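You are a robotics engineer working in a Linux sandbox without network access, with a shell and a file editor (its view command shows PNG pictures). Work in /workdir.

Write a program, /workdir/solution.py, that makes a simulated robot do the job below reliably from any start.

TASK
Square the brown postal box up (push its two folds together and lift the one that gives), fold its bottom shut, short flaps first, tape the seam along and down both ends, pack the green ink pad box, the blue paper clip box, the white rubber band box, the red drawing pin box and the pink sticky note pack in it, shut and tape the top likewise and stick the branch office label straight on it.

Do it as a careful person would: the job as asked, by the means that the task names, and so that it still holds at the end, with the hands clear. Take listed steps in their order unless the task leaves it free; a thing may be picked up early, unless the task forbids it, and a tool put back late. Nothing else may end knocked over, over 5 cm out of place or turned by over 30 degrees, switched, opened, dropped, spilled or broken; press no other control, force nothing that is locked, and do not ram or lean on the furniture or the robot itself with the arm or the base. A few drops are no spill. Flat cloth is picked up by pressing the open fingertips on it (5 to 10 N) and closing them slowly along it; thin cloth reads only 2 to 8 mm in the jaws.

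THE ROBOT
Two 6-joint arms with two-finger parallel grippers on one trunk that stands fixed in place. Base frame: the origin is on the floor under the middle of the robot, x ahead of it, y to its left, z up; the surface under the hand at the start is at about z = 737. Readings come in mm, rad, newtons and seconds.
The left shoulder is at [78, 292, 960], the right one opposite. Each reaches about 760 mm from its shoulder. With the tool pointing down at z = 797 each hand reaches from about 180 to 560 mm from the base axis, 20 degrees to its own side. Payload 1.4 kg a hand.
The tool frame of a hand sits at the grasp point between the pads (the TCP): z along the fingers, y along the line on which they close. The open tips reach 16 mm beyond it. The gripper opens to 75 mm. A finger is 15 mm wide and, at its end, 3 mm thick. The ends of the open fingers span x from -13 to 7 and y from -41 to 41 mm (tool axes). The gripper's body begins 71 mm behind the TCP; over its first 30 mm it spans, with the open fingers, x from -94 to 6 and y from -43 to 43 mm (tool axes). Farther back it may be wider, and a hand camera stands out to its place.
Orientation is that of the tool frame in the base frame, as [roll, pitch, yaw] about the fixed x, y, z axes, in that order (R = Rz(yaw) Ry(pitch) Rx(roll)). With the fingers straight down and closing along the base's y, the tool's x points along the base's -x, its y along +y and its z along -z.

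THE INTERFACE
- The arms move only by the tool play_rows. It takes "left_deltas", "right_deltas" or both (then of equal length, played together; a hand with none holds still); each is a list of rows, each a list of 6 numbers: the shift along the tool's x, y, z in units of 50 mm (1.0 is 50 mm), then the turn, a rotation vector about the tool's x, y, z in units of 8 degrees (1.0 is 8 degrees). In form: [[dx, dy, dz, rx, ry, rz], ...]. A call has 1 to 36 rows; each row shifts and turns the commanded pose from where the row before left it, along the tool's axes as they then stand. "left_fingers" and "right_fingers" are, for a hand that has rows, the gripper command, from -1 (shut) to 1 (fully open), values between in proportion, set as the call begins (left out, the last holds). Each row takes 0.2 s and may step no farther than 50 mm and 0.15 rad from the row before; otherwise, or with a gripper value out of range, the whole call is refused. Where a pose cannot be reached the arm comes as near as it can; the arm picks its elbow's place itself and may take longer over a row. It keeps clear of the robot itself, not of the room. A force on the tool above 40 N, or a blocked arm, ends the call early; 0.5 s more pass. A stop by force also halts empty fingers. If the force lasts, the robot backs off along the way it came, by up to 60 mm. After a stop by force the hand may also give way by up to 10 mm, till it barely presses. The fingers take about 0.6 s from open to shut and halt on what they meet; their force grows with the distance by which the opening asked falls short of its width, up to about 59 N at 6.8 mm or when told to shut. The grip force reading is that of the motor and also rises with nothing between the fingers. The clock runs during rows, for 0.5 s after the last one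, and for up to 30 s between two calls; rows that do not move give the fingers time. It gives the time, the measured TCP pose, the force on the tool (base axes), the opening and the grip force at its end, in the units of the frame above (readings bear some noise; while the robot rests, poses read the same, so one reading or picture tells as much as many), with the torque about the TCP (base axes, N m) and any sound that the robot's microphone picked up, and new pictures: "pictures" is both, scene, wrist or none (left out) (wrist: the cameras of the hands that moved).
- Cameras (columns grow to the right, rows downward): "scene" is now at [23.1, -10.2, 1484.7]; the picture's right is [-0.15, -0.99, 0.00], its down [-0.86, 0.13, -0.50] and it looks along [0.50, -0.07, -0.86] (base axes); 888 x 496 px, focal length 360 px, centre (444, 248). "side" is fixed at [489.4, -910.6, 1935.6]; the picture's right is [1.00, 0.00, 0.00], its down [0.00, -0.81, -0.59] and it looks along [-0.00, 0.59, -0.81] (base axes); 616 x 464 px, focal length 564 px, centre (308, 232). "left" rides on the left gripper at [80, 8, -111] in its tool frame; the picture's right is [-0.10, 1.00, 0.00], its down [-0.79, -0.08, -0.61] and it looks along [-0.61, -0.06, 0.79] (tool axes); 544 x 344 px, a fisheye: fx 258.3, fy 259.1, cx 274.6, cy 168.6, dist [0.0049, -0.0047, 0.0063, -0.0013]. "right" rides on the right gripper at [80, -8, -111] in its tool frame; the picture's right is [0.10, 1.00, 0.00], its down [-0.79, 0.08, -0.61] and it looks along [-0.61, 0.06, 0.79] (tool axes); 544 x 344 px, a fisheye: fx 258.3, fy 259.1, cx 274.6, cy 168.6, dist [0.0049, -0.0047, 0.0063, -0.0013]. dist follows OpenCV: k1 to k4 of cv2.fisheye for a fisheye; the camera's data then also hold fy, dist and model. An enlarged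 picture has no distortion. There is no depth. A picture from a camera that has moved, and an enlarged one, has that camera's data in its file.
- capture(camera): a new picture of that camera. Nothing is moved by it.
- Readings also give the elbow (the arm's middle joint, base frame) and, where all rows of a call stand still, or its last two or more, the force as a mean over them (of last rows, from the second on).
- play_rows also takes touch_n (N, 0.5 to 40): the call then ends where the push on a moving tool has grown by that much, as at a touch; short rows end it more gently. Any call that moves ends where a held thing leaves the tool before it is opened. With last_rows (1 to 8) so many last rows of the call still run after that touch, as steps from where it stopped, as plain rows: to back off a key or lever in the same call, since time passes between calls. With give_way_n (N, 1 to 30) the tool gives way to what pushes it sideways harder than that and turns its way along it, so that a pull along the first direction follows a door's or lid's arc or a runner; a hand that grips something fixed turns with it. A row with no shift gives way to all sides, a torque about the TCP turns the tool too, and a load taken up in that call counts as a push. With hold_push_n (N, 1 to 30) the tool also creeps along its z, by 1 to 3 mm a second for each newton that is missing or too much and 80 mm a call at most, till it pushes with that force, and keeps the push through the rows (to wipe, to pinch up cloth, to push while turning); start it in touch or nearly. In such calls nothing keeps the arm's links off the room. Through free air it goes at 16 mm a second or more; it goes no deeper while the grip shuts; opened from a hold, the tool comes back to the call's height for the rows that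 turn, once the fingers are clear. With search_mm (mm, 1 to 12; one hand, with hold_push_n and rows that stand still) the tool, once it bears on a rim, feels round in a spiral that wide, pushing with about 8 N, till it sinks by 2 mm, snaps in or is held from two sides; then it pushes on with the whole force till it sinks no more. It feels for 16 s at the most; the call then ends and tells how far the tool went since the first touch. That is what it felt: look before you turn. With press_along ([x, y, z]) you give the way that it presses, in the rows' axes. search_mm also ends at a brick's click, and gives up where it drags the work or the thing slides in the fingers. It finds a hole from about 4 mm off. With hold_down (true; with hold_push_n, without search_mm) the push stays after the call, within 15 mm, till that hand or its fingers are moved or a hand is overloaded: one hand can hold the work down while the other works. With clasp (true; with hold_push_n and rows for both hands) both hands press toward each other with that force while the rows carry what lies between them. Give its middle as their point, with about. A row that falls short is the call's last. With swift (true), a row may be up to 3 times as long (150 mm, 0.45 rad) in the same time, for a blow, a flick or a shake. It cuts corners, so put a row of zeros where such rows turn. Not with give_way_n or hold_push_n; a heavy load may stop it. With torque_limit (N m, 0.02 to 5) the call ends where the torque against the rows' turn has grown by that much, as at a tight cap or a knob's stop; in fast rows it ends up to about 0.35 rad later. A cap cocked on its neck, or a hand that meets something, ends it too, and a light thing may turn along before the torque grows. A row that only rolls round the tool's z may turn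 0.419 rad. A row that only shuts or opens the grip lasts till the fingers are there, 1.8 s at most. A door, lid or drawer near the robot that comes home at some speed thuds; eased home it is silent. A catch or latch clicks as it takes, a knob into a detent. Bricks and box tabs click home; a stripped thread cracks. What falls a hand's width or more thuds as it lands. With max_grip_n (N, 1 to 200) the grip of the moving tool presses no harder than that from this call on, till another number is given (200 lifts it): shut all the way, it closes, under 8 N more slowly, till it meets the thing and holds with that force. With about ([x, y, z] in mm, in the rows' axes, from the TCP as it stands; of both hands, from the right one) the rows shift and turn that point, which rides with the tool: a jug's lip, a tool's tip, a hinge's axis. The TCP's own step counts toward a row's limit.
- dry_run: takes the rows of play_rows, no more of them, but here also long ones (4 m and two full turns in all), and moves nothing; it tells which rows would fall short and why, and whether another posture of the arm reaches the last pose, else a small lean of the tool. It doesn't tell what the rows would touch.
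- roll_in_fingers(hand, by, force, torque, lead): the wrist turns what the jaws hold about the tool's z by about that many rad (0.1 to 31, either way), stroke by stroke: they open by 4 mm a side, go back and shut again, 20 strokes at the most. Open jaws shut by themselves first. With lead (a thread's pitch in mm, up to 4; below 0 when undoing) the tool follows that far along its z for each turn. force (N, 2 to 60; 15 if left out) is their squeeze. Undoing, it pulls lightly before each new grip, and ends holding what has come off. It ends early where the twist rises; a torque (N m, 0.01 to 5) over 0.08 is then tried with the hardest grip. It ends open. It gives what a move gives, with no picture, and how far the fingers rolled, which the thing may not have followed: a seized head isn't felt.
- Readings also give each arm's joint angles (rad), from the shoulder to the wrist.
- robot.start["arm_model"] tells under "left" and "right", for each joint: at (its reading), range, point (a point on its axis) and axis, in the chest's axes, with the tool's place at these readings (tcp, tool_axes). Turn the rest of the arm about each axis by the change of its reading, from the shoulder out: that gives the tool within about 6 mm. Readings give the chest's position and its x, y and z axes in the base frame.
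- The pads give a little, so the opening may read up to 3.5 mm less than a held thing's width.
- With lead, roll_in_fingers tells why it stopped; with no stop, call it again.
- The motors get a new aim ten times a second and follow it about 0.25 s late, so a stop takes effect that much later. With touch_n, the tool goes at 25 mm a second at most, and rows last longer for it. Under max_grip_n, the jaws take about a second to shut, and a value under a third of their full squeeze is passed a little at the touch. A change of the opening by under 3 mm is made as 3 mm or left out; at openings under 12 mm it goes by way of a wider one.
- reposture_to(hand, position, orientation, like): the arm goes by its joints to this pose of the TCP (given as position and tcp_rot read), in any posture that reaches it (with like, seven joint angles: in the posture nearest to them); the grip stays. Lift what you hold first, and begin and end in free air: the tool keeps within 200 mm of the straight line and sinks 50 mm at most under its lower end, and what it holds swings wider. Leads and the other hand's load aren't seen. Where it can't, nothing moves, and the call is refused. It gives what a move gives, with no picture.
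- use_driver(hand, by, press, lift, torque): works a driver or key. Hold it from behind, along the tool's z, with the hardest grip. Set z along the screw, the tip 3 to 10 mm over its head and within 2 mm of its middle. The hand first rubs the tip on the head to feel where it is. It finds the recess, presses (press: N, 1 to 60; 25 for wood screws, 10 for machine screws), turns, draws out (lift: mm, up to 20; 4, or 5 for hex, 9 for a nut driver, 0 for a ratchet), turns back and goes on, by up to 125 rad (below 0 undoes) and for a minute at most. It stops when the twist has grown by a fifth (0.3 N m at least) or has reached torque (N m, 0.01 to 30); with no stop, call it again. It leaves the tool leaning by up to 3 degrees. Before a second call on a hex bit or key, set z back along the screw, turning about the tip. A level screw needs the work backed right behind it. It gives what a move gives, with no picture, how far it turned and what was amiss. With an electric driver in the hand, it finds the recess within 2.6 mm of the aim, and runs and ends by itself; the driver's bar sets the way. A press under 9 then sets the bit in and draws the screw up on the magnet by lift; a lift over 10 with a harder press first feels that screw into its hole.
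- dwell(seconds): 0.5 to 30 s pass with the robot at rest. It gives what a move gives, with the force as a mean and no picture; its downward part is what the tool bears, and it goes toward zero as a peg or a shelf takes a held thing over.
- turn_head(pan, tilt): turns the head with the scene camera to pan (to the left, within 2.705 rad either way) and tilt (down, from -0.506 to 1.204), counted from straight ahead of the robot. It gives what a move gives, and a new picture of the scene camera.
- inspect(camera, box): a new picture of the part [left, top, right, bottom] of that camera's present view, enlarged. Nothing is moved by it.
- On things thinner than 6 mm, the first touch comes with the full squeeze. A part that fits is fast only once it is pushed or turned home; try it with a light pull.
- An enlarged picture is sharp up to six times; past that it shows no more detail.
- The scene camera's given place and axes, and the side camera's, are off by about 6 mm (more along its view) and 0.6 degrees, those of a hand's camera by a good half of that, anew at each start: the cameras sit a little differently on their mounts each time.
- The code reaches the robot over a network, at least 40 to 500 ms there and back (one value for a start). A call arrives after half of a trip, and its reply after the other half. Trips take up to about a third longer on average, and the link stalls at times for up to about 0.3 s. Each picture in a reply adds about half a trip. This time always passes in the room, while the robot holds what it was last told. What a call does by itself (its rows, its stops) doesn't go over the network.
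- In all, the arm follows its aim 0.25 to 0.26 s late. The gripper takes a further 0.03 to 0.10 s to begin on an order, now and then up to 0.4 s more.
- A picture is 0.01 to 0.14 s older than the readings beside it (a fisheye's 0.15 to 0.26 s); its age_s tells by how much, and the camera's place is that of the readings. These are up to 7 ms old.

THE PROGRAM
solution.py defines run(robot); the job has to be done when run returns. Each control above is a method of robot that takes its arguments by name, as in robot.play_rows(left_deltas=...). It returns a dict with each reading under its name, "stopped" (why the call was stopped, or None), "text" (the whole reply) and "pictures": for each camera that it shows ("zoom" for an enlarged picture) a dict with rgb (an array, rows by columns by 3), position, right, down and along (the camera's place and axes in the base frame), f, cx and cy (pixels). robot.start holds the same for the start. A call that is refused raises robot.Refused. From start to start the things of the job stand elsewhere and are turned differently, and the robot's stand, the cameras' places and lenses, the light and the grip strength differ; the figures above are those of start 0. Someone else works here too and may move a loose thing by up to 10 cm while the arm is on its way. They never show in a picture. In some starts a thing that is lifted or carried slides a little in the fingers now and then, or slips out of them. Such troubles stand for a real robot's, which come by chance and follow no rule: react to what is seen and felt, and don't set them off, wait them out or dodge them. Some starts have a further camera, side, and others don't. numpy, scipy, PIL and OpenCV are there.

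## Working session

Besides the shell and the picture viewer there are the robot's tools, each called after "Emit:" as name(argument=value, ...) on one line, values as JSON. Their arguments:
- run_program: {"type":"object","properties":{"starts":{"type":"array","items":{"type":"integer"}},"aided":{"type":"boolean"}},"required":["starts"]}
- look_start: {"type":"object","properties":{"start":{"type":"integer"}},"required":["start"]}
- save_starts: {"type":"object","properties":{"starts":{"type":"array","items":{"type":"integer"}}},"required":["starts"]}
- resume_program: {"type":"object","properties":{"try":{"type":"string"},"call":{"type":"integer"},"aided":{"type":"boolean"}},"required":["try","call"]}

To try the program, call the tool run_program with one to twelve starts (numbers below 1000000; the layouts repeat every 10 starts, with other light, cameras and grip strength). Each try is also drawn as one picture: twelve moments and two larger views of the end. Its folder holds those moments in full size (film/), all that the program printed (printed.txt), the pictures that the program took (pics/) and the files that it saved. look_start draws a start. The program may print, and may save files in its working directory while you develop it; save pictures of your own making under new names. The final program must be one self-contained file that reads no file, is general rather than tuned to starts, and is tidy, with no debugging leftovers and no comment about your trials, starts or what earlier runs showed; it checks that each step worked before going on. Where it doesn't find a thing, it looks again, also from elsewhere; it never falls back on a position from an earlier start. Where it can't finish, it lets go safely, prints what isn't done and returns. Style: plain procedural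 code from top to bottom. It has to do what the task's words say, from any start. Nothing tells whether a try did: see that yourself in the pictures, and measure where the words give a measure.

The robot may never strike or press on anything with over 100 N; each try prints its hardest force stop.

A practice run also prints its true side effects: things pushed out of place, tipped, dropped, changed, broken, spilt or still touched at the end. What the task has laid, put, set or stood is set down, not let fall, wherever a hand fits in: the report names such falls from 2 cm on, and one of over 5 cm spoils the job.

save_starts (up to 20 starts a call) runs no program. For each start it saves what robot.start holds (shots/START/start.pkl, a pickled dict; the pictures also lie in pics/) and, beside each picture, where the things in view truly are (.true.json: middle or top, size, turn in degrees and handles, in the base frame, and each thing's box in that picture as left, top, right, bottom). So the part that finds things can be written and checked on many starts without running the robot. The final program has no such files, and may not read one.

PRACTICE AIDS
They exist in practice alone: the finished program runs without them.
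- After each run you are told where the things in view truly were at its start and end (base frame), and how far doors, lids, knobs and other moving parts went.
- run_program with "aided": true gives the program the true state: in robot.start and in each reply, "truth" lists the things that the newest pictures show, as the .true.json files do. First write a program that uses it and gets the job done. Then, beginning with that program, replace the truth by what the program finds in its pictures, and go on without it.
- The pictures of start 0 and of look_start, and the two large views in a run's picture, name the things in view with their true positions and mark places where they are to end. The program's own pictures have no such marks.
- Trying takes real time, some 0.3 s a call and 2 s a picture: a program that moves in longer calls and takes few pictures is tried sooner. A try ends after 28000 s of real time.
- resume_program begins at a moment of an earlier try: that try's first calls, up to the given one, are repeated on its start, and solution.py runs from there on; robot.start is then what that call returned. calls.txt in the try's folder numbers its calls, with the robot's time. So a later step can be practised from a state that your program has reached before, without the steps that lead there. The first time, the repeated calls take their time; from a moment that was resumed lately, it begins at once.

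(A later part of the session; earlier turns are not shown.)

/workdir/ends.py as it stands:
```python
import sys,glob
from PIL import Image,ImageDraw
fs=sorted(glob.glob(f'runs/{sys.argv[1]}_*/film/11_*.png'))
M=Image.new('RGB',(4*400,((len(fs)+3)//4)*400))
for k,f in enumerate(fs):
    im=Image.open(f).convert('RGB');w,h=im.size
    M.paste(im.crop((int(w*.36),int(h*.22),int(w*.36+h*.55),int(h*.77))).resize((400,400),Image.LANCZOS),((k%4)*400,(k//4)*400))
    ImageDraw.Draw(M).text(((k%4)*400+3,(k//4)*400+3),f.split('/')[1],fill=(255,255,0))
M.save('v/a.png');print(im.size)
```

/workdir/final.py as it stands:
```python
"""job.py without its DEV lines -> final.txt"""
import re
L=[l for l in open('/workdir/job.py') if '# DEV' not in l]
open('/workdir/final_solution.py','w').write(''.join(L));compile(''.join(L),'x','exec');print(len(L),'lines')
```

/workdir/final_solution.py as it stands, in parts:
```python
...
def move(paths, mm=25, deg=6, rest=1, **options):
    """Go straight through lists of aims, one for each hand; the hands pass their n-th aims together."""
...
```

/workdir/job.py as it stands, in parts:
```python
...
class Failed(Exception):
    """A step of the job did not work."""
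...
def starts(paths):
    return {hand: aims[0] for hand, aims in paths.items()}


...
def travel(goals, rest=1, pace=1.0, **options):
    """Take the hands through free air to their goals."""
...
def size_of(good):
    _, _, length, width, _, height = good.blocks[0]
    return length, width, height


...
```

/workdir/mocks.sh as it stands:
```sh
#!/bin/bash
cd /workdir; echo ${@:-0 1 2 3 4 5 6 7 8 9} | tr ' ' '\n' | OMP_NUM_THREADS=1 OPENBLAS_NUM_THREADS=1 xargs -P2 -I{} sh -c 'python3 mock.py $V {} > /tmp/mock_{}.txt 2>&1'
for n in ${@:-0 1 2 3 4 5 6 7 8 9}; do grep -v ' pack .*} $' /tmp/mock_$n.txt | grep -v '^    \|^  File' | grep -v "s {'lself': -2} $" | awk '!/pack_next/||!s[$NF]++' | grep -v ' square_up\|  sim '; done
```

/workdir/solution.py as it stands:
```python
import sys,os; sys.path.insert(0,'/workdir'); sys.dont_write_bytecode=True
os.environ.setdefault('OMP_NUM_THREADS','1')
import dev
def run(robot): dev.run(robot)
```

```bash
cd /workdir && ./ed <<'EOF'
sub('75','abs(gap("left") + 1 - size) for size in sorted(size_of(good))[:2]) < 4.5','abs(gap("left") - size) for size in sorted(size_of(good))[:2]) < 3.8')
sub('75','''    travel(starts(paths))
''','''    travel(starts(paths))
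    if gap("left") < 10:
        S.arm["left"].load = None
        raise Failed(f"the {good.name} has stayed behind")
''')
EOF
grep -B3 -A3 "^   gap \(0\|2\|3[0-5]\)" runs/1[0-9][0-9]_*/out.txt | cut -c1-170 | head -50; ./mocks.sh 1 | grep "FAILED\|^L\|Error"; cat src/80_label.py
```

```text
runs/102_start29/out.txt-   box [423  -1  -7  90   3  -1  -1   1] moved [ 4 -1  0] q 0.29  255    true [-3.6  5.6  2.9] yaw+0.5 w=89 bb=90 fb=90 rb=89
runs/102_start29/out.txt-   find blue  [460.9 276.  746.9 -10.6] m 0.79 q 0.42
runs/102_start29/out.txt-   stays [-1.3  1.1  2.6  0.1] q 0.48
runs/102_start29/out.txt:   gap 0.0
runs/102_start29/out.txt-Trouble with packing thing 3 of 5: the fingers missed the blue paper clip box.
runs/102_start29/out.txt-264   in pack_next
runs/102_start29/out.txt-265 trouble [-3.5  5.7  2.8] yaw+0.5 w=89 fb=90 lb=89 | 
--
runs/102_start29/out.txt-   find blue  [459.  212.4 744.8 -10.9] m 0.83 q 0.37
runs/102_start29/out.txt-   find blue  [458.  215.1 751.8 -11.3] m 0.81 q 0.35
runs/102_start29/out.txt-   stays [ 1.2  1.8 -1.8  0.4] q 0.42
runs/102_start29/out.txt:   gap 0.0
runs/102_start29/out.txt-Trouble with packing thing 3 of 5: the fingers missed the blue paper clip box.
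runs/102_start29/out.txt-279   in pack_next
runs/102_start29/out.txt-280 trouble [-4.2 12.4  2.9] yaw+0.9 w=89 fb=90 lb=89 | 
--
runs/102_start29/out.txt-   find red d [434.5 147.2 746.9 -10.2] m 0.71 q 0.21
runs/102_start29/out.txt-   find red d [435.3 149.4 750.7 -11.1] m 0.64 q 0.28
runs/102_start29/out.txt-   stays [-1.3  0.9 -0.8  0.7] q 0.37
runs/102_start29/out.txt:   gap 34.4
runs/102_start29/out.txt-Trouble with packing thing 4 of 5: the fingers missed the red drawing pin box.
runs/102_start29/out.txt-315   in pack_next
runs/102_start29/out.txt-316 trouble [ 3.2 15.9  5.2] yaw-2.5 TILT2 w=89 fb=90 lb=89 ft=-5 | 
--
runs/145_start204/out.txt-   fallen (60, 28, 44) [446.1 466.1 752.4 -89.4] m 0.59 182 q 0.08 872 q 0.39 337 q 0.15
runs/145_start204/out.txt-   find red d [446.2 466.4 752.7 -89.2] m 0.77 q 0.45
runs/145_start204/out.txt-   stays [-0.2 -3.  -2.9 -0.3] q 0.40
runs/145_start204/out.txt:   gap 27.1
runs/145_start204/out.txt-   down [17.  0. 39.] [-3.6 -1.5 -2. ] [ 0.4  0.5 -2.6]
runs/145_start204/out.txt-37 in [ 2.8 -2.3  2.2] yaw-0.1 w=89 bb=90 fb=90 lb=89 rb=89 | l[-4 -1 -2]F[ 0  0 -3] 
runs/145_start204/out.txt-   box [486 144  53  90   0  -1   0  -1] moved [0 0 0] q 0.20  41    true [ 2.5 -2.7  2.3] yaw-0.1 w=89 bb=90 fb=90 lb=89 rb=89
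--
runs/155_start221/out.txt-== 13 pack_next call 341 t 973.4
runs/155_start221/out.txt-   find blue  [337.5 469.6 758.9   3.7] m 0.72 q 0.39
runs/155_start221/out.txt-   stays [ 1.2  1.6 -2.3  0.2] q 0.48
runs/155_start221/out.txt:   gap 20.9
runs/155_start221/out.txt-   down [ 4.  0. 21.] [ 5.  -3.3  2. ] [-1.2  0.6 -1.8]
runs/155_start221/out.txt-358 in [ 6.2 -3.6  2.7] yaw-0.1 w=89 bb=90 fb=90 lb=89 | l[ 5 -3  2]F[-1  1 -2] 
runs/155_start221/out.txt-Trouble with packing thing 3 of 5: the blue paper clip box did not go into the box.
L 1 [568. 119. 744.  25.]
# ---------------------------------------------------------------- labelling
# Aims are in the label's frame. It is taken by the end that overhangs its feeder.

def label_grip(heading, roll, dip):
    point = vec(-40.5 - min(abs(heading) / 6, 7), -20 * sin(heading) ** 3, LABEL_HEIGHT + 1)
    return Aim(point, turn(Y, dip) @ pointing(heading, 0, roll), NIL, TIP - 3 * X, 30)


def dip_of(grip):
    """By how much a grip bends the label's end up."""
    return np.degrees(np.arccos(abs(grip.R[2, 1])))


def peeling(grip):
    return [shifted(grip, vec(-32, 0, 12)), grip] + [opened(shifted(grip, vec(x, 0, z)), 0) for x, z in ((0, 25), (-10, 60), (-20, 130))]


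def laying(grip):
    """The label's free end comes down first; the fingers then slide off the other end."""
    slopes = np.linspace(dip_of(grip) + 14, dip_of(grip) / 3.5, 3)
    down = [opened(shifted(grip, vec(96 * (1 - cos(slope)), 0, 96 * sin(slope))), 0) for slope in slopes]
    return [over(down[0], 35), *down] + [opened(shifted(down[-1], vec(x, 0, z)), 10) for x, z in ((0, 0), (-32, 0), (-36, 25))]


def hanging_label(grip, bends=np.zeros((1, 2))):
    """The outline of the label as it hangs from the fingers, in the tool's frame, for each row of further droop and twist."""
    droop, twist = bends.T[..., None, None]
    slopes = droop * vec(0, 0, 1, 1, 1)[:, None] + vec(0, 0, 4, 10, 17)[:, None]
    lengths = np.diff(np.r_[grip.p[0], -57, np.linspace(grip.p[0], 57, 4)])[:, None]
    spine = np.cumsum(lengths * (cos(slopes) * X - sin(slopes) * Z), 1)
    across = cos(twist) * Y + sin(twist) * Z
    outline = np.hstack([spine + (38 - grip.p[1]) * across, (spine - (38 + grip.p[1]) * across)[:, ::-1]])
    return outline @ turn(Y, -dip_of(grip)) @ grip.R + grip.at


def dabbing(place, tool, along, across):
    """Shut fingertips press on spots all over the label, from its free end on."""
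    spots = [(35, 8), *itertools.product(np.linspace(49, -49, along), np.linspace(28, -28, across))]
    return [Aim(spot_on(place, vec(x, y, LABEL_HEIGHT + 1)), tool, -6 * Z, TIP + 5 * X, 0) for x, y in spots]


def label_place(box, spin=90):
    """The label goes lengthwise on the far flap."""
    return np.r_[spot_on(box.place, vec(34, 0, 95 - LABEL_HEIGHT)), box.place[3] + spin]


def plan_labelling(box):
    """The ways of laying the label and of pressing it down; the choice is the grips in taking and in laying it."""
    def picking(grip):
        plan = rate(paths_on(S.place[LABEL.name], {"right": peeling(grip)}), (LABEL.name, "box"), grip)
        return plan._replace(ease=min(plan.ease, room_beside(box_solid(box), plan.paths)))

    def putting(grip, place):
        plan = rate(paths_on(place, {"right": laying(grip)}), ("box",), (place, grip))
        return plan._replace(ease=min(plan.ease, room_beside(box_solid(box), plan.paths) + 12))

    def plan(*style):
        grips = [label_grip(*style, dip) for dip in (24, 34, 44, 52)]
        places = [label_place(box, spin) for spin in (90, -90)]
        pick, put = easiest(map(picking, grips)), easiest(itertools.starmap(putting, itertools.product(grips, places)))
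        if min(pick.ease, put.ease) < -4:
            return Plan(min(pick.ease, put.ease), {})
        dabs = (dabbing(put.choice[0], pointing(*pose), 2, 2) for pose in by_preference((-60, -30, -90, 0, -120, 30), (55, 42, 30)))
        dab = easiest(rate({"left": aims, "right": put.paths["right"][3:4] + [resting("right")] * 4}, ("box",)) for aims in dabs)
        S.style = style, dip_of(pick.choice), dip_of(put.choice[1]), put.choice[0][3] - box.place[3]  # DEV
        return Plan(min(pick.ease, put.ease, dab.ease), {**dab.paths, **put.paths}, (pick.choice, put.choice[1]))
    # Coming from the side, the fingers' broad backs have to face away from the feeder.
    styles = itertools.product(sorted(range(-77, 78, 7), key=abs), (90, -90))
    return easiest(plan(heading, roll) for heading, roll in styles if heading * roll < 45 * 90)


def take_label():
    look_at_box()
    bring_box(azimuth(S.home) + 15, plan_labelling, enough=0)
    _, S.labelling, (first_grip, grip) = feasible(plan_labelling(S.box))
    print("   style", S.style)  # DEV
    reach_for(LABEL, "right", first_grip, peeling(first_grip)[0].p - first_grip.p + 45 * Z)
    way = [aim_on(S.place[LABEL.name], aim) for aim in peeling(first_grip)]
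    move({"right": way[:2]}, mm=10)
    settle("right")
    S.arm["right"].load = Load(LABEL, grip, 0, NIL, np.c_[hanging_label(grip)[0, 2:-2], [15] * 6])
    for squeeze in (6, 200):  # slowly at first, lest a fingertip strike the feeder's edge
        fingers("right", 0, rows=7, max_grip_n=squeeze)
    move({"right": way[2:]}, mm=8)


def whiteness(views, points):
    """How much these points look like the label's paper, in the view that shows them best."""
    papers = [cv2.dilate(np.float32(likeness(view, WHITE) * ~arm_mask(view)), np.ones((7, 7))) for view in views]
    return max(sample(paper, project(view, points[None])).mean() for view, paper in zip(views, papers))


def lay_label():
    arm = S.arm["right"]
    if not arm.load:
        try:
            look_for(LABEL, "right")
        except Failed:  # after a mishap it may already lie on the box
            return check_label()
        take_label()
    grip, way, pressing = arm.load.grip, S.labelling["right"], S.labelling["left"][0]
    travel({"right": way[0], "left": resting("left")}, pace=0.7)
    tool, outline = feel("right", NIL), hanging_label(grip)[0]
    blank = tool.p + (0.8 * outline[2:-2] + 0.2 * outline.mean(0)) @ tool.R.T
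    views = [close_up("scene", blank.mean(0), 130)]
    with contextlib.suppress(Failed):  # where the left hand has no room, the scene camera's picture has to do
        views += look_at({"left": blank.mean(0)}, 265)
    print("   label white %.2f" % whiteness(views, blank), end="")  # DEV
    seat = seat_in_jaws(views, lambda bends: rim(hanging_label(grip, bends)), vec(9, 6, 9, 20, 12, 12), 0.25)
    trace("label")  # DEV
    if whiteness(views, blank) < 0.3:
        arm.load = None
        raise Failed("the label is not in the fingers")
    way = [reseated(aim, seat * (1, 0, 1, 1)) for aim in way]
    travel({"left": resting("left")})
    move({"right": way[:4]}, mm=7)
    arm.load = None
    with contextlib.suppress(Failed):  # the free end sticks by now, pressed or not
        travel({"left": over(pressing, 50)}, rest=0)
        move({"left": [over(pressing, 0), pressing]}, mm=10)
    move({"right": way[4:5]}, rest=2)
    move({"right": way[5:]}, mm=7)
    move({"left": [over(S.arm["left"].aim, rise) for rise in (0, 40)]})


def check_label():
    """See that the label lies straight on the box; returns its place."""
    for attempt in range(3):
        centre = spot_on(label_place(S.box), LABEL_HEIGHT * Z)
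        views = look_at({hand: centre for hand in HANDS}, 300, attempt) + [close_up("scene", centre, 220)]
        place = find(LABEL, views, label_place(S.box)[:3], 70) if fit_box(views, RIGID) else None
        trace("labelled")  # DEV
        if place is not None and abs(wrap(place[3] - S.box.place[3], 90)) < 10:
            return place
    raise Failed("the label is not seen to lie straight on the box")


def press_label():
    place = check_label()
    dabs = (dabbing(place, pointing(*pose), 7, 4) for pose in by_preference((-30, -60, 0, -90), (65, 55, 42, 30)))
    first, *spots = feasible(easiest(rate({"left": aims}, ("box",)) for aims in dabs)).paths["left"]
    travel({"left": over(first, 50), "right": resting("right")})
    strokes = [aim for spot in spots for aim in (over(spot, 7), over(spot, 0), spot, spot, over(spot, 7))]
    move({"left": strokes + [over(spots[-1], 50)]}, mm=20)
    check_label()
```

```bash
cd /workdir && ./ed <<'EOF'
sub('60','move({"right": right[9:]}, mm=7, rest=2)','move({"right": right[9:]}, mm=3.5, rest=2)')
EOF
./mocks.sh 3 | grep "FAILED\|^L\|Error"; python3 final.py && cp final_solution.py solution.py && python3 -c "import solution"
```

```text
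L 3 [478.  71. 750. -12.]
2574 lines
```

Emit:
run_program(starts=[222,223,225,227,230,231,238,239])

```text
start 222: the program ran to its end; ended at 1512 s after 480 calls; force stops 0; side effects: none; picture: runs/156_start222/film.png
truly, at the start (base frame, mm): green ink pad box middle [392.0, 503.0, 750.0], turned -75.0 degrees; brown postal box inside top [412.0, 206.0, 810.0], turned -76.0 degrees; blue paper clip box middle [286.0, 475.0, 752.0], turned -75.0 degrees; white rubber band box middle [481.0, 433.0, 754.0], turned -75.0 degrees; red drawing pin box middle [305.0, 387.0, 753.0], turned -75.0 degrees; pink sticky note pack middle [390.0, 409.0, 755.0], turned -75.0 degrees; branch office label middle [580.0, -300.0, 807.0], turned -52.0 degrees; brown postal box back bottom flap middle [405.0, 50.0, 742.0], turned to 0.0 degrees (shut 90.0, open 0.0); brown postal box right bottom flap middle [417.0, 16.0, 736.0], turned to -0.0 degrees (shut 90.0, open 0.0); goods board middle [382.0, 454.0, 735.0], turned -75.0 degrees; brown postal box left bottom flap middle [364.0, 230.0, 740.0], turned to 0.0 degrees (shut 90.0, open 0.0); brown postal box front bottom flap middle [369.0, 195.0, 733.0], turned to 0.0 degrees (shut 90.0, open 0.0); brown postal box back wall middle [486.0, 70.0, 742.0], turned to 178.0 degrees (shut 90.0, open 0.0); brown postal box left wall middle [442.0, 249.0, 740.0], turned to 2.0 degrees (shut 90.0, open 0.0); brown postal box right wall middle [495.0, 35.0, 736.0], turned to 2.0 degrees (shut 90.0, open 0.0); brown postal box left top flap middle [519.0, 269.0, 740.0], turned to 0.0 degrees (shut 90.0, open 0.0)
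truly, at the end (base frame, mm): brown postal box middle [549.0, 162.0, 779.0], turned -40.0 degrees; brown postal box inside top [499.0, 103.0, 739.0], turned -40.0 degrees; blue paper clip box middle [481.0, 76.0, 750.0], turned -130.0 degrees; white rubber band box middle [567.0, 89.0, 754.0], turned -131.0 degrees; red drawing pin box middle [514.0, 133.0, 751.0], turned -130.0 degrees; pink sticky note pack middle [530.0, 32.0, 755.0], turned -130.0 degrees; branch office label middle [522.0, 121.0, 826.0], turned 49.0 degrees; brown postal box left top flap middle [443.0, 150.0, 821.0], turned to 89.9 degrees (shut 90.0, open 0.0); brown postal box left wall middle [414.0, 175.0, 779.0], turned to 89.6 degrees (shut 90.0, open 0.0); brown postal box front top flap middle [524.0, 133.0, 824.0], turned to 90.2 degrees (shut 90.0, open 0.0); brown postal box back top flap middle [475.0, 73.0, 824.0], turned to 90.2 degrees (shut 90.0, open 0.0); goods board middle [382.0, 454.0, 735.0], turned -75.0 degrees; brown postal box left bottom flap middle [443.0, 150.0, 737.0], turned to 89.7 degrees (shut 90.0, open 0.0); brown postal box back wall middle [451.0, 44.0, 779.0], turned to 90.4 degrees (shut 90.0, open 0.0); brown postal box front bottom flap middle [524.0, 133.0, 733.0], turned to 90.0 degrees (shut 90.0, open 0.0); brown postal box right top flap middle [556.0, 55.0, 821.0], turned to 89.9 degrees (shut 90.0, open 0.0)
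truly, parts that move: brown postal box back bottom flap turns from 90 (shut) to 0 (open) degrees: 0 at the start, -11.8 to 90.3 on the way, 90 at the end; brown postal box right bottom flap turns from 90 (shut) to 0 (open) degrees: -0 at the start, -0 to 109.6 on the way, 89.7 at the end; brown postal box left bottom flap turns from 90 (shut) to 0 (open) degrees: 0 at the start, 0 to 115.2 on the way, 89.7 at the end; brown postal box front bottom flap turns from 90 (shut) to 0 (open) degrees: 0 at the start, -1.1 to 90.3 on the way, 90 at the end; brown postal box back wall turns from 90 (shut) to 0 (open) degrees: 178 at the start, 45 to 178 on the way, 90.4 at the end; brown postal box left wall turns from 90 (shut) to 0 (open) degrees: 2 at the start, 2 to 135 on the way, 89.6 at the end; brown postal box right wall turns from 90 (shut) to 0 (open) degrees: 2 at the start, 2 to 135 on the way, 89.6 at the end; brown postal box left top flap turns from 90 (shut) to 0 (open) degrees: 0 at the start, 0 to 114.8 on the way, 89.9 at the end
The parcel is packed, taped and labelled.

start 223: the program ran to its end; ended at 1477 s after 494 calls; force stops 0; side effects: none; picture: runs/156_start223/film.png
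truly, at the start (base frame, mm): green ink pad box middle [517.0, 435.0, 757.0], turned -92.0 degrees; brown postal box inside top [455.0, 153.0, 817.0], turned -102.0 degrees; blue paper clip box middle [407.0, 438.0, 759.0], turned -92.0 degrees; white rubber band box middle [582.0, 343.0, 761.0], turned -92.0 degrees; red drawing pin box middle [400.0, 348.0, 760.0], turned -92.0 degrees; pink sticky note pack middle [488.0, 345.0, 762.0], turned -92.0 degrees; branch office label middle [406.0, -366.0, 813.0], turned -100.0 degrees; brown postal box back bottom flap middle [381.0, 16.0, 749.0], turned to 0.0 degrees (shut 90.0, open 0.0); brown postal box right bottom flap middle [377.0, -19.0, 742.0], turned to -0.0 degrees (shut 90.0, open 0.0); brown postal box back wall middle [463.0, -2.0, 749.0], turned to 178.0 degrees (shut 90.0, open 0.0); brown postal box right wall middle [455.0, -36.0, 742.0], turned to 2.0 degrees (shut 90.0, open 0.0); brown postal box front bottom flap middle [412.0, 163.0, 740.0], turned to 0.0 degrees (shut 90.0, open 0.0); brown postal box left bottom flap middle [423.0, 196.0, 746.0], turned to 0.0 degrees (shut 90.0, open 0.0); goods board middle [494.0, 390.0, 742.0], turned -92.0 degrees; brown postal box back top flap middle [545.0, -19.0, 749.0], turned to 0.0 degrees (shut 90.0, open 0.0); brown postal box left wall middle [501.0, 179.0, 746.0], turned to 2.0 degrees (shut 90.0, open 0.0)
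truly, at the end (base frame, mm): brown postal box middle [505.0, 159.0, 786.0], turned -20.0 degrees; green ink pad box middle [539.0, 88.0, 786.0], turned -110.0 degrees; brown postal box inside top [478.0, 87.0, 746.0], turned -20.0 degrees; white rubber band box middle [547.0, 95.0, 760.0], turned -111.0 degrees; red drawing pin box middle [478.0, 122.0, 758.0], turned -111.0 degrees; pink sticky note pack middle [530.0, 30.0, 761.0], turned -111.0 degrees; branch office label middle [490.0, 117.0, 833.0], turned -111.0 degrees; label feeder middle [432.0, -371.0, 776.0], turned -100.0 degrees; brown postal box left top flap middle [409.0, 113.0, 827.0], turned to 89.8 degrees (shut 90.0, open 0.0); brown postal box left wall middle [374.0, 126.0, 786.0], turned to 89.7 degrees (shut 90.0, open 0.0); brown postal box front top flap middle [492.0, 123.0, 831.0], turned to 89.9 degrees (shut 90.0, open 0.0); brown postal box left bottom flap middle [409.0, 113.0, 744.0], turned to 89.7 degrees (shut 90.0, open 0.0); brown postal box back top flap middle [465.0, 51.0, 831.0], turned to 90.1 degrees (shut 90.0, open 0.0); goods board middle [494.0, 390.0, 742.0], turned -92.0 degrees; red tape gun middle [459.0, -212.0, 767.0], turned -1.0 degrees; brown postal box front bottom flap middle [492.0, 123.0, 740.0], turned to 90.0 degrees (shut 90.0, open 0.0)
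truly, parts that move: brown postal box back bottom flap turns from 90 (shut) to 0 (open) degrees: 0 at the start, -6.9 to 90 on the way, 90 at the end; brown postal box right bottom flap turns from 90 (shut) to 0 (open) degrees: -0 at the start, -0 to 109.6 on the way, 89.7 at the end; brown postal box back wall turns from 90 (shut) to 0 (open) degrees: 178 at the start, 45 to 178 on the way, 90.3 at the end; brown postal box right wall turns from 90 (shut) to 0 (open) degrees: 2 at the start, 2 to 135 on the way, 89.7 at the end; brown postal box front bottom flap turns from 90 (shut) to 0 (open) degrees: 0 at the start, -0.7 to 90.3 on the way, 90 at the end; brown postal box left bottom flap turns from 90 (shut) to 0 (open) degrees: 0 at the start, 0 to 110.1 on the way, 89.7 at the end; brown postal box back top flap turns from 90 (shut) to 0 (open) degrees: 0 at the start, -1.5 to 90.3 on the way, 90.1 at the end; brown postal box left wall turns from 90 (shut) to 0 (open) degrees: 2 at the start, 2 to 135 on the way, 89.7 at the end
Trouble with packing thing 3 of 5: the blue paper clip box has been moved.
The parcel is packed, taped and labelled.

start 225: the program ran to its end; ended at 1472 s after 491 calls; force stops 0; side effects: none; picture: runs/156_start225/film.png
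truly, at the start (base frame, mm): green ink pad box middle [379.0, 445.0, 766.0], turned -88.0 degrees; brown postal box inside top [353.0, 123.0, 825.0], turned -83.0 degrees; blue paper clip box middle [269.0, 441.0, 768.0], turned -88.0 degrees; white rubber band box middle [450.0, 357.0, 770.0], turned -88.0 degrees; red drawing pin box middle [268.0, 351.0, 769.0], turned -88.0 degrees; pink sticky note pack middle [356.0, 354.0, 771.0], turned -88.0 degrees; branch office label middle [471.0, -401.0, 822.0], turned -57.0 degrees; brown postal box back bottom flap middle [326.0, -31.0, 758.0], turned to 0.0 degrees (shut 90.0, open 0.0); brown postal box right bottom flap middle [334.0, -66.0, 751.0], turned to -0.0 degrees (shut 90.0, open 0.0); brown postal box front bottom flap middle [309.0, 118.0, 749.0], turned to 0.0 degrees (shut 90.0, open 0.0); brown postal box back wall middle [409.0, -22.0, 758.0], turned to 178.0 degrees (shut 90.0, open 0.0); brown postal box left bottom flap middle [309.0, 153.0, 755.0], turned to 0.0 degrees (shut 90.0, open 0.0); brown postal box left wall middle [388.0, 162.0, 755.0], turned to 2.0 degrees (shut 90.0, open 0.0); goods board middle [358.0, 399.0, 751.0], turned -88.0 degrees; brown postal box back top flap middle [493.0, -12.0, 758.0], turned to 0.0 degrees (shut 90.0, open 0.0); brown postal box front top flap middle [476.0, 137.0, 749.0], turned to 0.0 degrees (shut 90.0, open 0.0)
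truly, at the end (base frame, mm): brown postal box middle [490.0, 115.0, 794.0], turned -44.0 degrees; brown postal box inside top [436.0, 60.0, 755.0], turned -44.0 degrees; blue paper clip box middle [420.0, 35.0, 765.0], turned -135.0 degrees; white rubber band box middle [503.0, 40.0, 769.0], turned -135.0 degrees; red drawing pin box middle [451.0, 93.0, 766.0], turned -133.0 degrees; branch office label middle [459.0, 82.0, 842.0], turned 46.0 degrees; brown postal box left top flap middle [384.0, 110.0, 836.0], turned to 89.8 degrees (shut 90.0, open 0.0); brown postal box left wall middle [356.0, 137.0, 794.0], turned to 89.5 degrees (shut 90.0, open 0.0); goods board middle [358.0, 399.0, 751.0], turned -88.0 degrees; red tape gun middle [409.0, -232.0, 776.0], turned 5.0 degrees; brown postal box front top flap middle [463.0, 87.0, 840.0], turned to 90.0 degrees (shut 90.0, open 0.0); label feeder middle [494.0, -387.0, 784.0], turned -57.0 degrees; brown postal box left bottom flap middle [384.0, 110.0, 752.0], turned to 89.7 degrees (shut 90.0, open 0.0); brown postal box back top flap middle [410.0, 31.0, 840.0], turned to 90.1 degrees (shut 90.0, open 0.0); brown postal box front bottom flap middle [463.0, 87.0, 749.0], turned to 90.0 degrees (shut 90.0, open 0.0); brown postal box back wall middle [384.0, 3.0, 794.0], turned to 90.5 degrees (shut 90.0, open 0.0)
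truly, parts that move: brown postal box back bottom flap turns from 90 (shut) to 0 (open) degrees: 0 at the start, -14.9 to 90.2 on the way, 90 at the end; brown postal box right bottom flap turns from 90 (shut) to 0 (open) degrees: -0 at the start, -0 to 109.3 on the way, 89.7 at the end; brown postal box front bottom flap turns from 90 (shut) to 0 (open) degrees: 0 at the start, -0.9 to 90.3 on the way, 90 at the end; brown postal box back wall turns from 90 (shut) to 0 (open) degrees: 178 at the start, 45 to 178 on the way, 90.5 at the end; brown postal box left bottom flap turns from 90 (shut) to 0 (open) degrees: 0 at the start, 0 to 109.4 on the way, 89.7 at the end; brown postal box left wall turns from 90 (shut) to 0 (open) degrees: 2 at the start, 2 to 135 on the way, 89.5 at the end; brown postal box back top flap turns from 90 (shut) to 0 (open) degrees: 0 at the start, -0.8 to 90.3 on the way, 90.1 at the end; brown postal box front top flap turns from 90 (shut) to 0 (open) degrees: 0 at the start, -14.2 to 90 on the way, 90 at the end
Trouble with packing thing 3 of 5: the blue paper clip box has been moved.
The parcel is packed, taped and labelled.

start 227: the program ran to its end; ended at 1514 s after 490 calls; force stops 0; side effects: none; picture: runs/156_start227/film.png
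truly, at the start (base frame, mm): brown postal box middle [460.0, 14.0, 740.0], turned -105.0 degrees; green ink pad box middle [502.0, 312.0, 757.0], turned -99.0 degrees; brown postal box inside top [422.0, 24.0, 817.0], turned -105.0 degrees; blue paper clip box middle [393.0, 330.0, 759.0], turned -99.0 degrees; white rubber band box middle [555.0, 213.0, 761.0], turned -99.0 degrees; red drawing pin box middle [375.0, 241.0, 760.0], turned -99.0 degrees; pink sticky note pack middle [462.0, 228.0, 762.0], turned -99.0 degrees; branch office label middle [343.0, -509.0, 814.0], turned -75.0 degrees; brown postal box back bottom flap middle [339.0, -108.0, 749.0], turned to 0.0 degrees (shut 90.0, open 0.0); brown postal box right bottom flap middle [334.0, -143.0, 743.0], turned to -0.0 degrees (shut 90.0, open 0.0); brown postal box back wall middle [420.0, -131.0, 749.0], turned to 178.0 degrees (shut 90.0, open 0.0); brown postal box right wall middle [411.0, -165.0, 743.0], turned to 2.0 degrees (shut 90.0, open 0.0); brown postal box front bottom flap middle [379.0, 36.0, 740.0], turned to 0.0 degrees (shut 90.0, open 0.0); goods board middle [473.0, 271.0, 742.0], turned -99.0 degrees; brown postal box left bottom flap middle [392.0, 69.0, 747.0], turned to 0.0 degrees (shut 90.0, open 0.0); brown postal box back top flap middle [501.0, -153.0, 749.0], turned to 0.0 degrees (shut 90.0, open 0.0)
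truly, at the end (base frame, mm): brown postal box middle [553.0, -12.0, 786.0], turned -61.0 degrees; brown postal box inside top [487.0, -50.0, 746.0], turned -61.0 degrees; blue paper clip box middle [456.0, -67.0, 757.0], turned -150.0 degrees; white rubber band box middle [544.0, -88.0, 761.0], turned -155.0 degrees; red drawing pin box middle [512.0, -27.0, 758.0], turned -150.0 degrees; pink sticky note pack middle [490.0, -128.0, 762.0], turned -149.0 degrees; branch office label middle [516.0, -36.0, 833.0], turned 30.0 degrees; red tape gun middle [362.0, -330.0, 767.0], turned -11.0 degrees; label feeder middle [368.0, -502.0, 776.0], turned -75.0 degrees; goods board middle [473.0, 271.0, 742.0], turned -99.0 degrees; brown postal box left wall middle [432.0, 48.0, 786.0], turned to 89.8 degrees (shut 90.0, open 0.0); brown postal box left top flap middle [450.0, 14.0, 828.0], turned to 89.8 degrees (shut 90.0, open 0.0); brown postal box back wall middle [420.0, -88.0, 786.0], turned to 90.2 degrees (shut 90.0, open 0.0); brown postal box back top flap middle [453.0, -69.0, 831.0], turned to 90.1 degrees (shut 90.0, open 0.0); brown postal box right top flap middle [523.0, -114.0, 828.0], turned to 89.8 degrees (shut 90.0, open 0.0); brown postal box right wall middle [541.0, -147.0, 786.0], turned to 89.8 degrees (shut 90.0, open 0.0)
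truly, parts that move: brown postal box back bottom flap turns from 90 (shut) to 0 (open) degrees: 0 at the start, -14 to 90.3 on the way, 90 at the end; brown postal box right bottom flap turns from 90 (shut) to 0 (open) degrees: -0 at the start, -0 to 109.2 on the way, 89.7 at the end; brown postal box back wall turns from 90 (shut) to 0 (open) degrees: 178 at the start, 45 to 178 on the way, 90.2 at the end; brown postal box right wall turns from 90 (shut) to 0 (open) degrees: 2 at the start, 2 to 135 on the way, 89.8 at the end; brown postal box front bottom flap turns from 90 (shut) to 0 (open) degrees: 0 at the start, -0.7 to 90.3 on the way, 90 at the end; brown postal box left bottom flap turns from 90 (shut) to 0 (open) degrees: 0 at the start, 0 to 109.9 on the way, 89.7 at the end; brown postal box back top flap turns from 90 (shut) to 0 (open) degrees: 0 at the start, -1.4 to 90.3 on the way, 90.1 at the end; brown postal box left wall turns from 90 (shut) to 0 (open) degrees: 2 at the start, 2 to 135 on the way, 89.8 at the end
Trouble with laying the label on: stopped in row 13 (right hand): the held thing left the tool; the commanded pose is now the measured one.
The parcel is packed, taped and labelled.

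start 230: the program ran to its end; ended at 1744 s after 525 calls; force stops 0; side effects: none; picture: runs/156_start230/film.png
truly, at the start (base frame, mm): brown postal box middle [428.0, 14.0, 745.0], turned -99.0 degrees; green ink pad box middle [494.0, 313.0, 762.0], turned -99.0 degrees; brown postal box inside top [389.0, 20.0, 821.0], turned -99.0 degrees; blue paper clip box middle [385.0, 330.0, 764.0], turned -99.0 degrees; white rubber band box middle [547.0, 213.0, 766.0], turned -99.0 degrees; red drawing pin box middle [367.0, 242.0, 765.0], turned -99.0 degrees; pink sticky note pack middle [454.0, 228.0, 767.0], turned -99.0 degrees; branch office label middle [359.0, -502.0, 818.0], turned -75.0 degrees; brown postal box back bottom flap middle [323.0, -121.0, 754.0], turned to 0.0 degrees (shut 90.0, open 0.0); brown postal box front bottom flap middle [345.0, 27.0, 745.0], turned to 0.0 degrees (shut 90.0, open 0.0); brown postal box left bottom flap middle [355.0, 61.0, 751.0], turned to 0.0 degrees (shut 90.0, open 0.0); goods board middle [465.0, 272.0, 747.0], turned -99.0 degrees; brown postal box back wall middle [405.0, -134.0, 754.0], turned to 178.0 degrees (shut 90.0, open 0.0); brown postal box left wall middle [434.0, 49.0, 751.0], turned to 2.0 degrees (shut 90.0, open 0.0); brown postal box back top flap middle [488.0, -147.0, 754.0], turned to 0.0 degrees (shut 90.0, open 0.0); brown postal box left top flap middle [513.0, 37.0, 751.0], turned to 0.0 degrees (shut 90.0, open 0.0)
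truly, at the end (base frame, mm): brown postal box middle [496.0, -1.0, 790.0], turned -44.0 degrees; green ink pad box middle [498.0, -75.0, 791.0], turned -134.0 degrees; brown postal box inside top [443.0, -56.0, 751.0], turned -44.0 degrees; blue paper clip box middle [419.0, -80.0, 761.0], turned -134.0 degrees; white rubber band box middle [511.0, -73.0, 765.0], turned -135.0 degrees; red drawing pin box middle [451.0, -25.0, 763.0], turned -133.0 degrees; pink sticky note pack middle [469.0, -128.0, 766.0], turned -132.0 degrees; branch office label middle [467.0, -35.0, 838.0], turned 46.0 degrees; red tape gun middle [353.0, -339.0, 772.0], turned -14.0 degrees; label feeder middle [384.0, -496.0, 780.0], turned -75.0 degrees; goods board middle [465.0, 272.0, 747.0], turned -99.0 degrees; brown postal box back wall middle [390.0, -112.0, 790.0], turned to 90.2 degrees (shut 90.0, open 0.0); brown postal box back top flap middle [417.0, -85.0, 836.0], turned to 90.2 degrees (shut 90.0, open 0.0); brown postal box left wall middle [362.0, 21.0, 790.0], turned to 89.8 degrees (shut 90.0, open 0.0); brown postal box left top flap middle [390.0, -6.0, 832.0], turned to 89.9 degrees (shut 90.0, open 0.0); brown postal box right top flap middle [496.0, -107.0, 832.0], turned to 89.9 degrees (shut 90.0, open 0.0)
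truly, parts that move: brown postal box back bottom flap turns from 90 (shut) to 0 (open) degrees: 0 at the start, -12.7 to 90.3 on the way, 90 at the end; brown postal box front bottom flap turns from 90 (shut) to 0 (open) degrees: 0 at the start, -0.8 to 90.3 on the way, 90 at the end; brown postal box left bottom flap turns from 90 (shut) to 0 (open) degrees: 0 at the start, 0 to 109.7 on the way, 89.7 at the end; brown postal box back wall turns from 90 (shut) to 0 (open) degrees: 178 at the start, 45 to 178 on the way, 90.2 at the end; brown postal box left wall turns from 90 (shut) to 0 (open) degrees: 2 at the start, 2 to 135 on the way, 89.8 at the end; brown postal box back top flap turns from 90 (shut) to 0 (open) degrees: 0 at the start, -1.3 to 90.3 on the way, 90.2 at the end; brown postal box left top flap turns from 90 (shut) to 0 (open) degrees: 0 at the start, 0 to 110.1 on the way, 89.9 at the end; brown postal box front top flap turns from 90 (shut) to 0 (open) degrees: 0 at the start, -0.9 to 90.3 on the way, 90.2 at the end
Trouble with taping the bottom: there is no free way for the arms.
Trouble with taping the bottom: the tape does not hold the seam from end to end.
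Trouble with packing thing 3 of 5: the fingers missed the blue paper clip box.
Trouble with packing thing 3 of 5: the blue paper clip box has been moved.
The parcel is packed, taped and labelled.

start 231: the program ran to its end; ended at 1521 s after 531 calls; force stops 0; side effects: none; picture: runs/156_start231/film.png
truly, at the start (base frame, mm): green ink pad box middle [455.0, 477.0, 754.0], turned -86.0 degrees; brown postal box inside top [500.0, 170.0, 814.0], turned -65.0 degrees; blue paper clip box middle [345.0, 469.0, 756.0], turned -86.0 degrees; white rubber band box middle [529.0, 392.0, 758.0], turned -86.0 degrees; red drawing pin box middle [348.0, 379.0, 757.0], turned -86.0 degrees; pink sticky note pack middle [435.0, 385.0, 759.0], turned -86.0 degrees; branch office label middle [605.0, -331.0, 810.0], turned -74.0 degrees; brown postal box front bottom flap middle [460.0, 151.0, 737.0], turned to 0.0 degrees (shut 90.0, open 0.0); brown postal box left bottom flap middle [448.0, 185.0, 744.0], turned to 0.0 degrees (shut 90.0, open 0.0); brown postal box back bottom flap middle [523.0, 15.0, 746.0], turned to 0.0 degrees (shut 90.0, open 0.0); brown postal box right bottom flap middle [541.0, -15.0, 740.0], turned to -0.0 degrees (shut 90.0, open 0.0); goods board middle [436.0, 430.0, 739.0], turned -86.0 degrees; brown postal box left wall middle [521.0, 218.0, 744.0], turned to 2.0 degrees (shut 90.0, open 0.0); brown postal box back wall middle [599.0, 50.0, 746.0], turned to 178.0 degrees (shut 90.0, open 0.0); brown postal box right wall middle [614.0, 18.0, 740.0], turned to 2.0 degrees (shut 90.0, open 0.0); red tape gun middle [577.0, -171.0, 764.0], turned 13.0 degrees
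truly, at the end (base frame, mm): brown postal box middle [605.0, 89.0, 783.0], turned -27.0 degrees; green ink pad box middle [631.0, 17.0, 783.0], turned -117.0 degrees; brown postal box inside top [571.0, 21.0, 743.0], turned -27.0 degrees; blue paper clip box middle [558.0, -5.0, 754.0], turned -115.0 degrees; white rubber band box middle [643.0, 21.0, 757.0], turned -121.0 degrees; red drawing pin box middle [576.0, 59.0, 755.0], turned -117.0 degrees; pink sticky note pack middle [614.0, -41.0, 758.0], turned -116.0 degrees; branch office label middle [587.0, 49.0, 830.0], turned -119.0 degrees; goods board middle [436.0, 430.0, 739.0], turned -86.0 degrees; brown postal box left wall middle [471.0, 71.0, 783.0], turned to 89.8 degrees (shut 90.0, open 0.0); brown postal box left top flap middle [505.0, 54.0, 825.0], turned to 89.7 degrees (shut 90.0, open 0.0); brown postal box front top flap middle [588.0, 55.0, 828.0], turned to 90.0 degrees (shut 90.0, open 0.0); brown postal box left bottom flap middle [505.0, 54.0, 741.0], turned to 89.7 degrees (shut 90.0, open 0.0); label feeder middle [630.0, -324.0, 773.0], turned -74.0 degrees; brown postal box back top flap middle [554.0, -14.0, 828.0], turned to 90.1 degrees (shut 90.0, open 0.0)
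truly, parts that move: brown postal box front bottom flap turns from 90 (shut) to 0 (open) degrees: 0 at the start, -1.3 to 90.3 on the way, 90 at the end; brown postal box left bottom flap turns from 90 (shut) to 0 (open) degrees: 0 at the start, 0 to 110.3 on the way, 89.7 at the end; brown postal box back bottom flap turns from 90 (shut) to 0 (open) degrees: 0 at the start, -13.8 to 90 on the way, 90 at the end; brown postal box right bottom flap turns from 90 (shut) to 0 (open) degrees: -0 at the start, -0 to 108 on the way, 89.7 at the end; brown postal box left wall turns from 90 (shut) to 0 (open) degrees: 2 at the start, 2 to 135 on the way, 89.8 at the end; brown postal box back wall turns from 90 (shut) to 0 (open) degrees: 178 at the start, 45 to 178 on the way, 90.2 at the end; brown postal box right wall turns from 90 (shut) to 0 (open) degrees: 2 at the start, 2 to 135 on the way, 89.8 at the end; brown postal box left top flap turns from 90 (shut) to 0 (open) degrees: 0 at the start, 0 to 109.4 on the way, 89.7 at the end
Trouble with taping the bottom: the tape gun has been moved.
Trouble with packing thing 4 of 5: the fingers missed the red drawing pin box.
Trouble with packing thing 4 of 5: the red drawing pin box has been moved.
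The parcel is packed, taped and labelled.

start 238: the program ran to its end; ended at 1615 s after 528 calls; force stops 1, the hardest at 40 N; side effects: none; picture: runs/156_start238/film.png
truly, at the start (base frame, mm): green ink pad box middle [530.0, 268.0, 757.0], turned -100.0 degrees; brown postal box inside top [448.0, -5.0, 817.0], turned -111.0 degrees; blue paper clip box middle [422.0, 288.0, 759.0], turned -100.0 degrees; white rubber band box middle [580.0, 167.0, 761.0], turned -100.0 degrees; red drawing pin box middle [401.0, 200.0, 760.0], turned -100.0 degrees; pink sticky note pack middle [488.0, 184.0, 762.0], turned -100.0 degrees; branch office label middle [320.0, -496.0, 814.0], turned -99.0 degrees; label feeder middle [346.0, -500.0, 776.0], turned -99.0 degrees; goods board middle [500.0, 228.0, 742.0], turned -100.0 degrees; red tape gun middle [381.0, -359.0, 767.0], turned -10.0 degrees; brown postal box left bottom flap middle [423.0, 42.0, 747.0], turned to 0.0 degrees (shut 90.0, open 0.0); brown postal box front bottom flap middle [407.0, 11.0, 740.0], turned to 0.0 degrees (shut 90.0, open 0.0); brown postal box left wall middle [498.0, 14.0, 747.0], turned to 2.0 degrees (shut 90.0, open 0.0); brown postal box left top flap middle [572.0, -15.0, 747.0], turned to 0.0 degrees (shut 90.0, open 0.0); brown postal box right bottom flap middle [345.0, -164.0, 743.0], turned to -0.0 degrees (shut 90.0, open 0.0); brown postal box right wall middle [419.0, -192.0, 743.0], turned to 2.0 degrees (shut 90.0, open 0.0)
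truly, at the end (base frame, mm): brown postal box middle [500.0, 7.0, 786.0], turned -41.0 degrees; green ink pad box middle [503.0, -69.0, 787.0], turned -131.0 degrees; brown postal box inside top [450.0, -51.0, 746.0], turned -41.0 degrees; blue paper clip box middle [430.0, -75.0, 757.0], turned -131.0 degrees; white rubber band box middle [517.0, -68.0, 761.0], turned -131.0 degrees; red drawing pin box middle [457.0, -19.0, 758.0], turned -130.0 degrees; pink sticky note pack middle [474.0, -122.0, 762.0], turned -129.0 degrees; branch office label middle [470.0, -24.0, 833.0], turned 48.0 degrees; red tape gun middle [380.0, -363.0, 767.0], turned -13.0 degrees; label feeder middle [346.0, -500.0, 776.0], turned -99.0 degrees; goods board middle [500.0, 228.0, 742.0], turned -100.0 degrees; brown postal box back wall middle [399.0, -109.0, 786.0], turned to 89.7 degrees (shut 90.0, open 0.0); brown postal box back top flap middle [424.0, -80.0, 831.0], turned to 90.2 degrees (shut 90.0, open 0.0); brown postal box left wall middle [364.0, 22.0, 786.0], turned to 90.3 degrees (shut 90.0, open 0.0); brown postal box left top flap middle [393.0, -3.0, 828.0], turned to 89.9 degrees (shut 90.0, open 0.0); brown postal box right top flap middle [505.0, -98.0, 828.0], turned to 89.9 degrees (shut 90.0, open 0.0)
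truly, parts that move: brown postal box left bottom flap turns from 90 (shut) to 0 (open) degrees: 0 at the start, -0.1 to 109.5 on the way, 89.7 at the end; brown postal box front bottom flap turns from 90 (shut) to 0 (open) degrees: 0 at the start, -0.5 to 90.3 on the way, 90 at the end; brown postal box left wall turns from 90 (shut) to 0 (open) degrees: 2 at the start, 2 to 135 on the way, 90.3 at the end; brown postal box left top flap turns from 90 (shut) to 0 (open) degrees: 0 at the start, 0 to 109.9 on the way, 89.9 at the end; brown postal box right bottom flap turns from 90 (shut) to 0 (open) degrees: -0 at the start, -0 to 118.9 on the way, 89.7 at the end; brown postal box right wall turns from 90 (shut) to 0 (open) degrees: 2 at the start, 2 to 135 on the way, 90.3 at the end; brown postal box back wall turns from 90 (shut) to 0 (open) degrees: 178 at the start, 45 to 178 on the way, 89.7 at the end; brown postal box back bottom flap turns from 90 (shut) to 0 (open) degrees: 0 at the start, -13.1 to 90.3 on the way, 90 at the end
Trouble with squaring the box up: stopped in row 20 (right hand): the force on the tool passed its limit at 40 N (the readings are from after the stop); the commanded pose is now the measured one.
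Trouble with packing thing 3 of 5: stopped in row 5 (left hand): the held thing left the tool; the commanded pose is now the measured one.
The parcel is packed, taped and labelled.

start 239: the program ran to its end; ended at 1441 s after 490 calls; force stops 1, the hardest at 40 N; side effects: none; picture: runs/156_start239/film.png
truly, at the start (base frame, mm): green ink pad box middle [562.0, 263.0, 758.0], turned -100.0 degrees; brown postal box inside top [446.0, -40.0, 817.0], turned -94.0 degrees; blue paper clip box middle [453.0, 282.0, 760.0], turned -100.0 degrees; white rubber band box middle [614.0, 163.0, 762.0], turned -100.0 degrees; red drawing pin box middle [434.0, 194.0, 761.0], turned -100.0 degrees; pink sticky note pack middle [521.0, 179.0, 763.0], turned -100.0 degrees; branch office label middle [451.0, -566.0, 814.0], turned -80.0 degrees; brown postal box back bottom flap middle [393.0, -187.0, 750.0], turned to 0.0 degrees (shut 90.0, open 0.0); brown postal box right bottom flap middle [394.0, -222.0, 743.0], turned to -0.0 degrees (shut 90.0, open 0.0); brown postal box front bottom flap middle [402.0, -37.0, 741.0], turned to 0.0 degrees (shut 90.0, open 0.0); brown postal box left bottom flap middle [408.0, -3.0, 747.0], turned to 0.0 degrees (shut 90.0, open 0.0); brown postal box back wall middle [476.0, -192.0, 750.0], turned to 178.0 degrees (shut 90.0, open 0.0); brown postal box right wall middle [474.0, -228.0, 743.0], turned to 2.0 degrees (shut 90.0, open 0.0); brown postal box left wall middle [488.0, -8.0, 747.0], turned to 2.0 degrees (shut 90.0, open 0.0); brown postal box back top flap middle [560.0, -198.0, 750.0], turned to 0.0 degrees (shut 90.0, open 0.0); brown postal box right top flap middle [554.0,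 -232.0, 743.0], turned to -0.0 degrees (shut 90.0, open 0.0)
truly, at the end (base frame, mm): brown postal box middle [565.0, 25.0, 786.0], turned -37.0 degrees; brown postal box inside top [519.0, -36.0, 747.0], turned -37.0 degrees; blue paper clip box middle [505.0, -62.0, 757.0], turned -129.0 degrees; white rubber band box middle [590.0, -52.0, 761.0], turned -131.0 degrees; red drawing pin box middle [536.0, -10.0, 756.0], turned -128.0 degrees; branch office label middle [537.0, -15.0, 834.0], turned 51.0 degrees; red tape gun middle [446.0, -399.0, 768.0], turned -9.0 degrees; label feeder middle [477.0, -562.0, 776.0], turned -80.0 degrees; goods board middle [533.0, 223.0, 743.0], turned -100.0 degrees; brown postal box left wall middle [431.0, 31.0, 786.0], turned to 88.9 degrees (shut 90.0, open 0.0); brown postal box left top flap middle [462.0, 8.0, 828.0], turned to 89.8 degrees (shut 90.0, open 0.0); brown postal box back wall middle [475.0, -99.0, 786.0], turned to 91.1 degrees (shut 90.0, open 0.0); brown postal box back top flap middle [498.0, -69.0, 832.0], turned to 90.1 degrees (shut 90.0, open 0.0); brown postal box left bottom flap middle [462.0, 8.0, 744.0], turned to 89.7 degrees (shut 90.0, open 0.0); brown postal box front top flap middle [542.0, -5.0, 832.0], turned to 90.1 degrees (shut 90.0, open 0.0)
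truly, parts that move: brown postal box back bottom flap turns from 90 (shut) to 0 (open) degrees: 0 at the start, -12.4 to 90.3 on the way, 90 at the end; brown postal box right bottom flap turns from 90 (shut) to 0 (open) degrees: -0 at the start, -0 to 117.3 on the way, 89.7 at the end; brown postal box front bottom flap turns from 90 (shut) to 0 (open) degrees: 0 at the start, -1 to 90.3 on the way, 90 at the end; brown postal box left bottom flap turns from 90 (shut) to 0 (open) degrees: 0 at the start, 0 to 109.1 on the way, 89.7 at the end; brown postal box back wall turns from 90 (shut) to 0 (open) degrees: 178 at the start, 45 to 178 on the way, 91.1 at the end; brown postal box right wall turns from 90 (shut) to 0 (open) degrees: 2 at the start, 2 to 135 on the way, 88.9 at the end; brown postal box left wall turns from 90 (shut) to 0 (open) degrees: 2 at the start, 2 to 135 on the way, 88.9 at the end; brown postal box back top flap turns from 90 (shut) to 0 (open) degrees: 0 at the start, -1.4 to 90.4 on the way, 90.1 at the end
Trouble with squaring the box up: stopped in row 21 (right hand): the force on the tool passed its limit at 40 N (the readings are from after the stop); the commanded pose is now the measured one.
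Trouble with packing thing 4 of 5: the red drawing pin box has been moved.
The parcel is packed, taped and labelled.
```

```bash
cd /workdir && python3 ends.py 156
```

```text
(640, 400)
```

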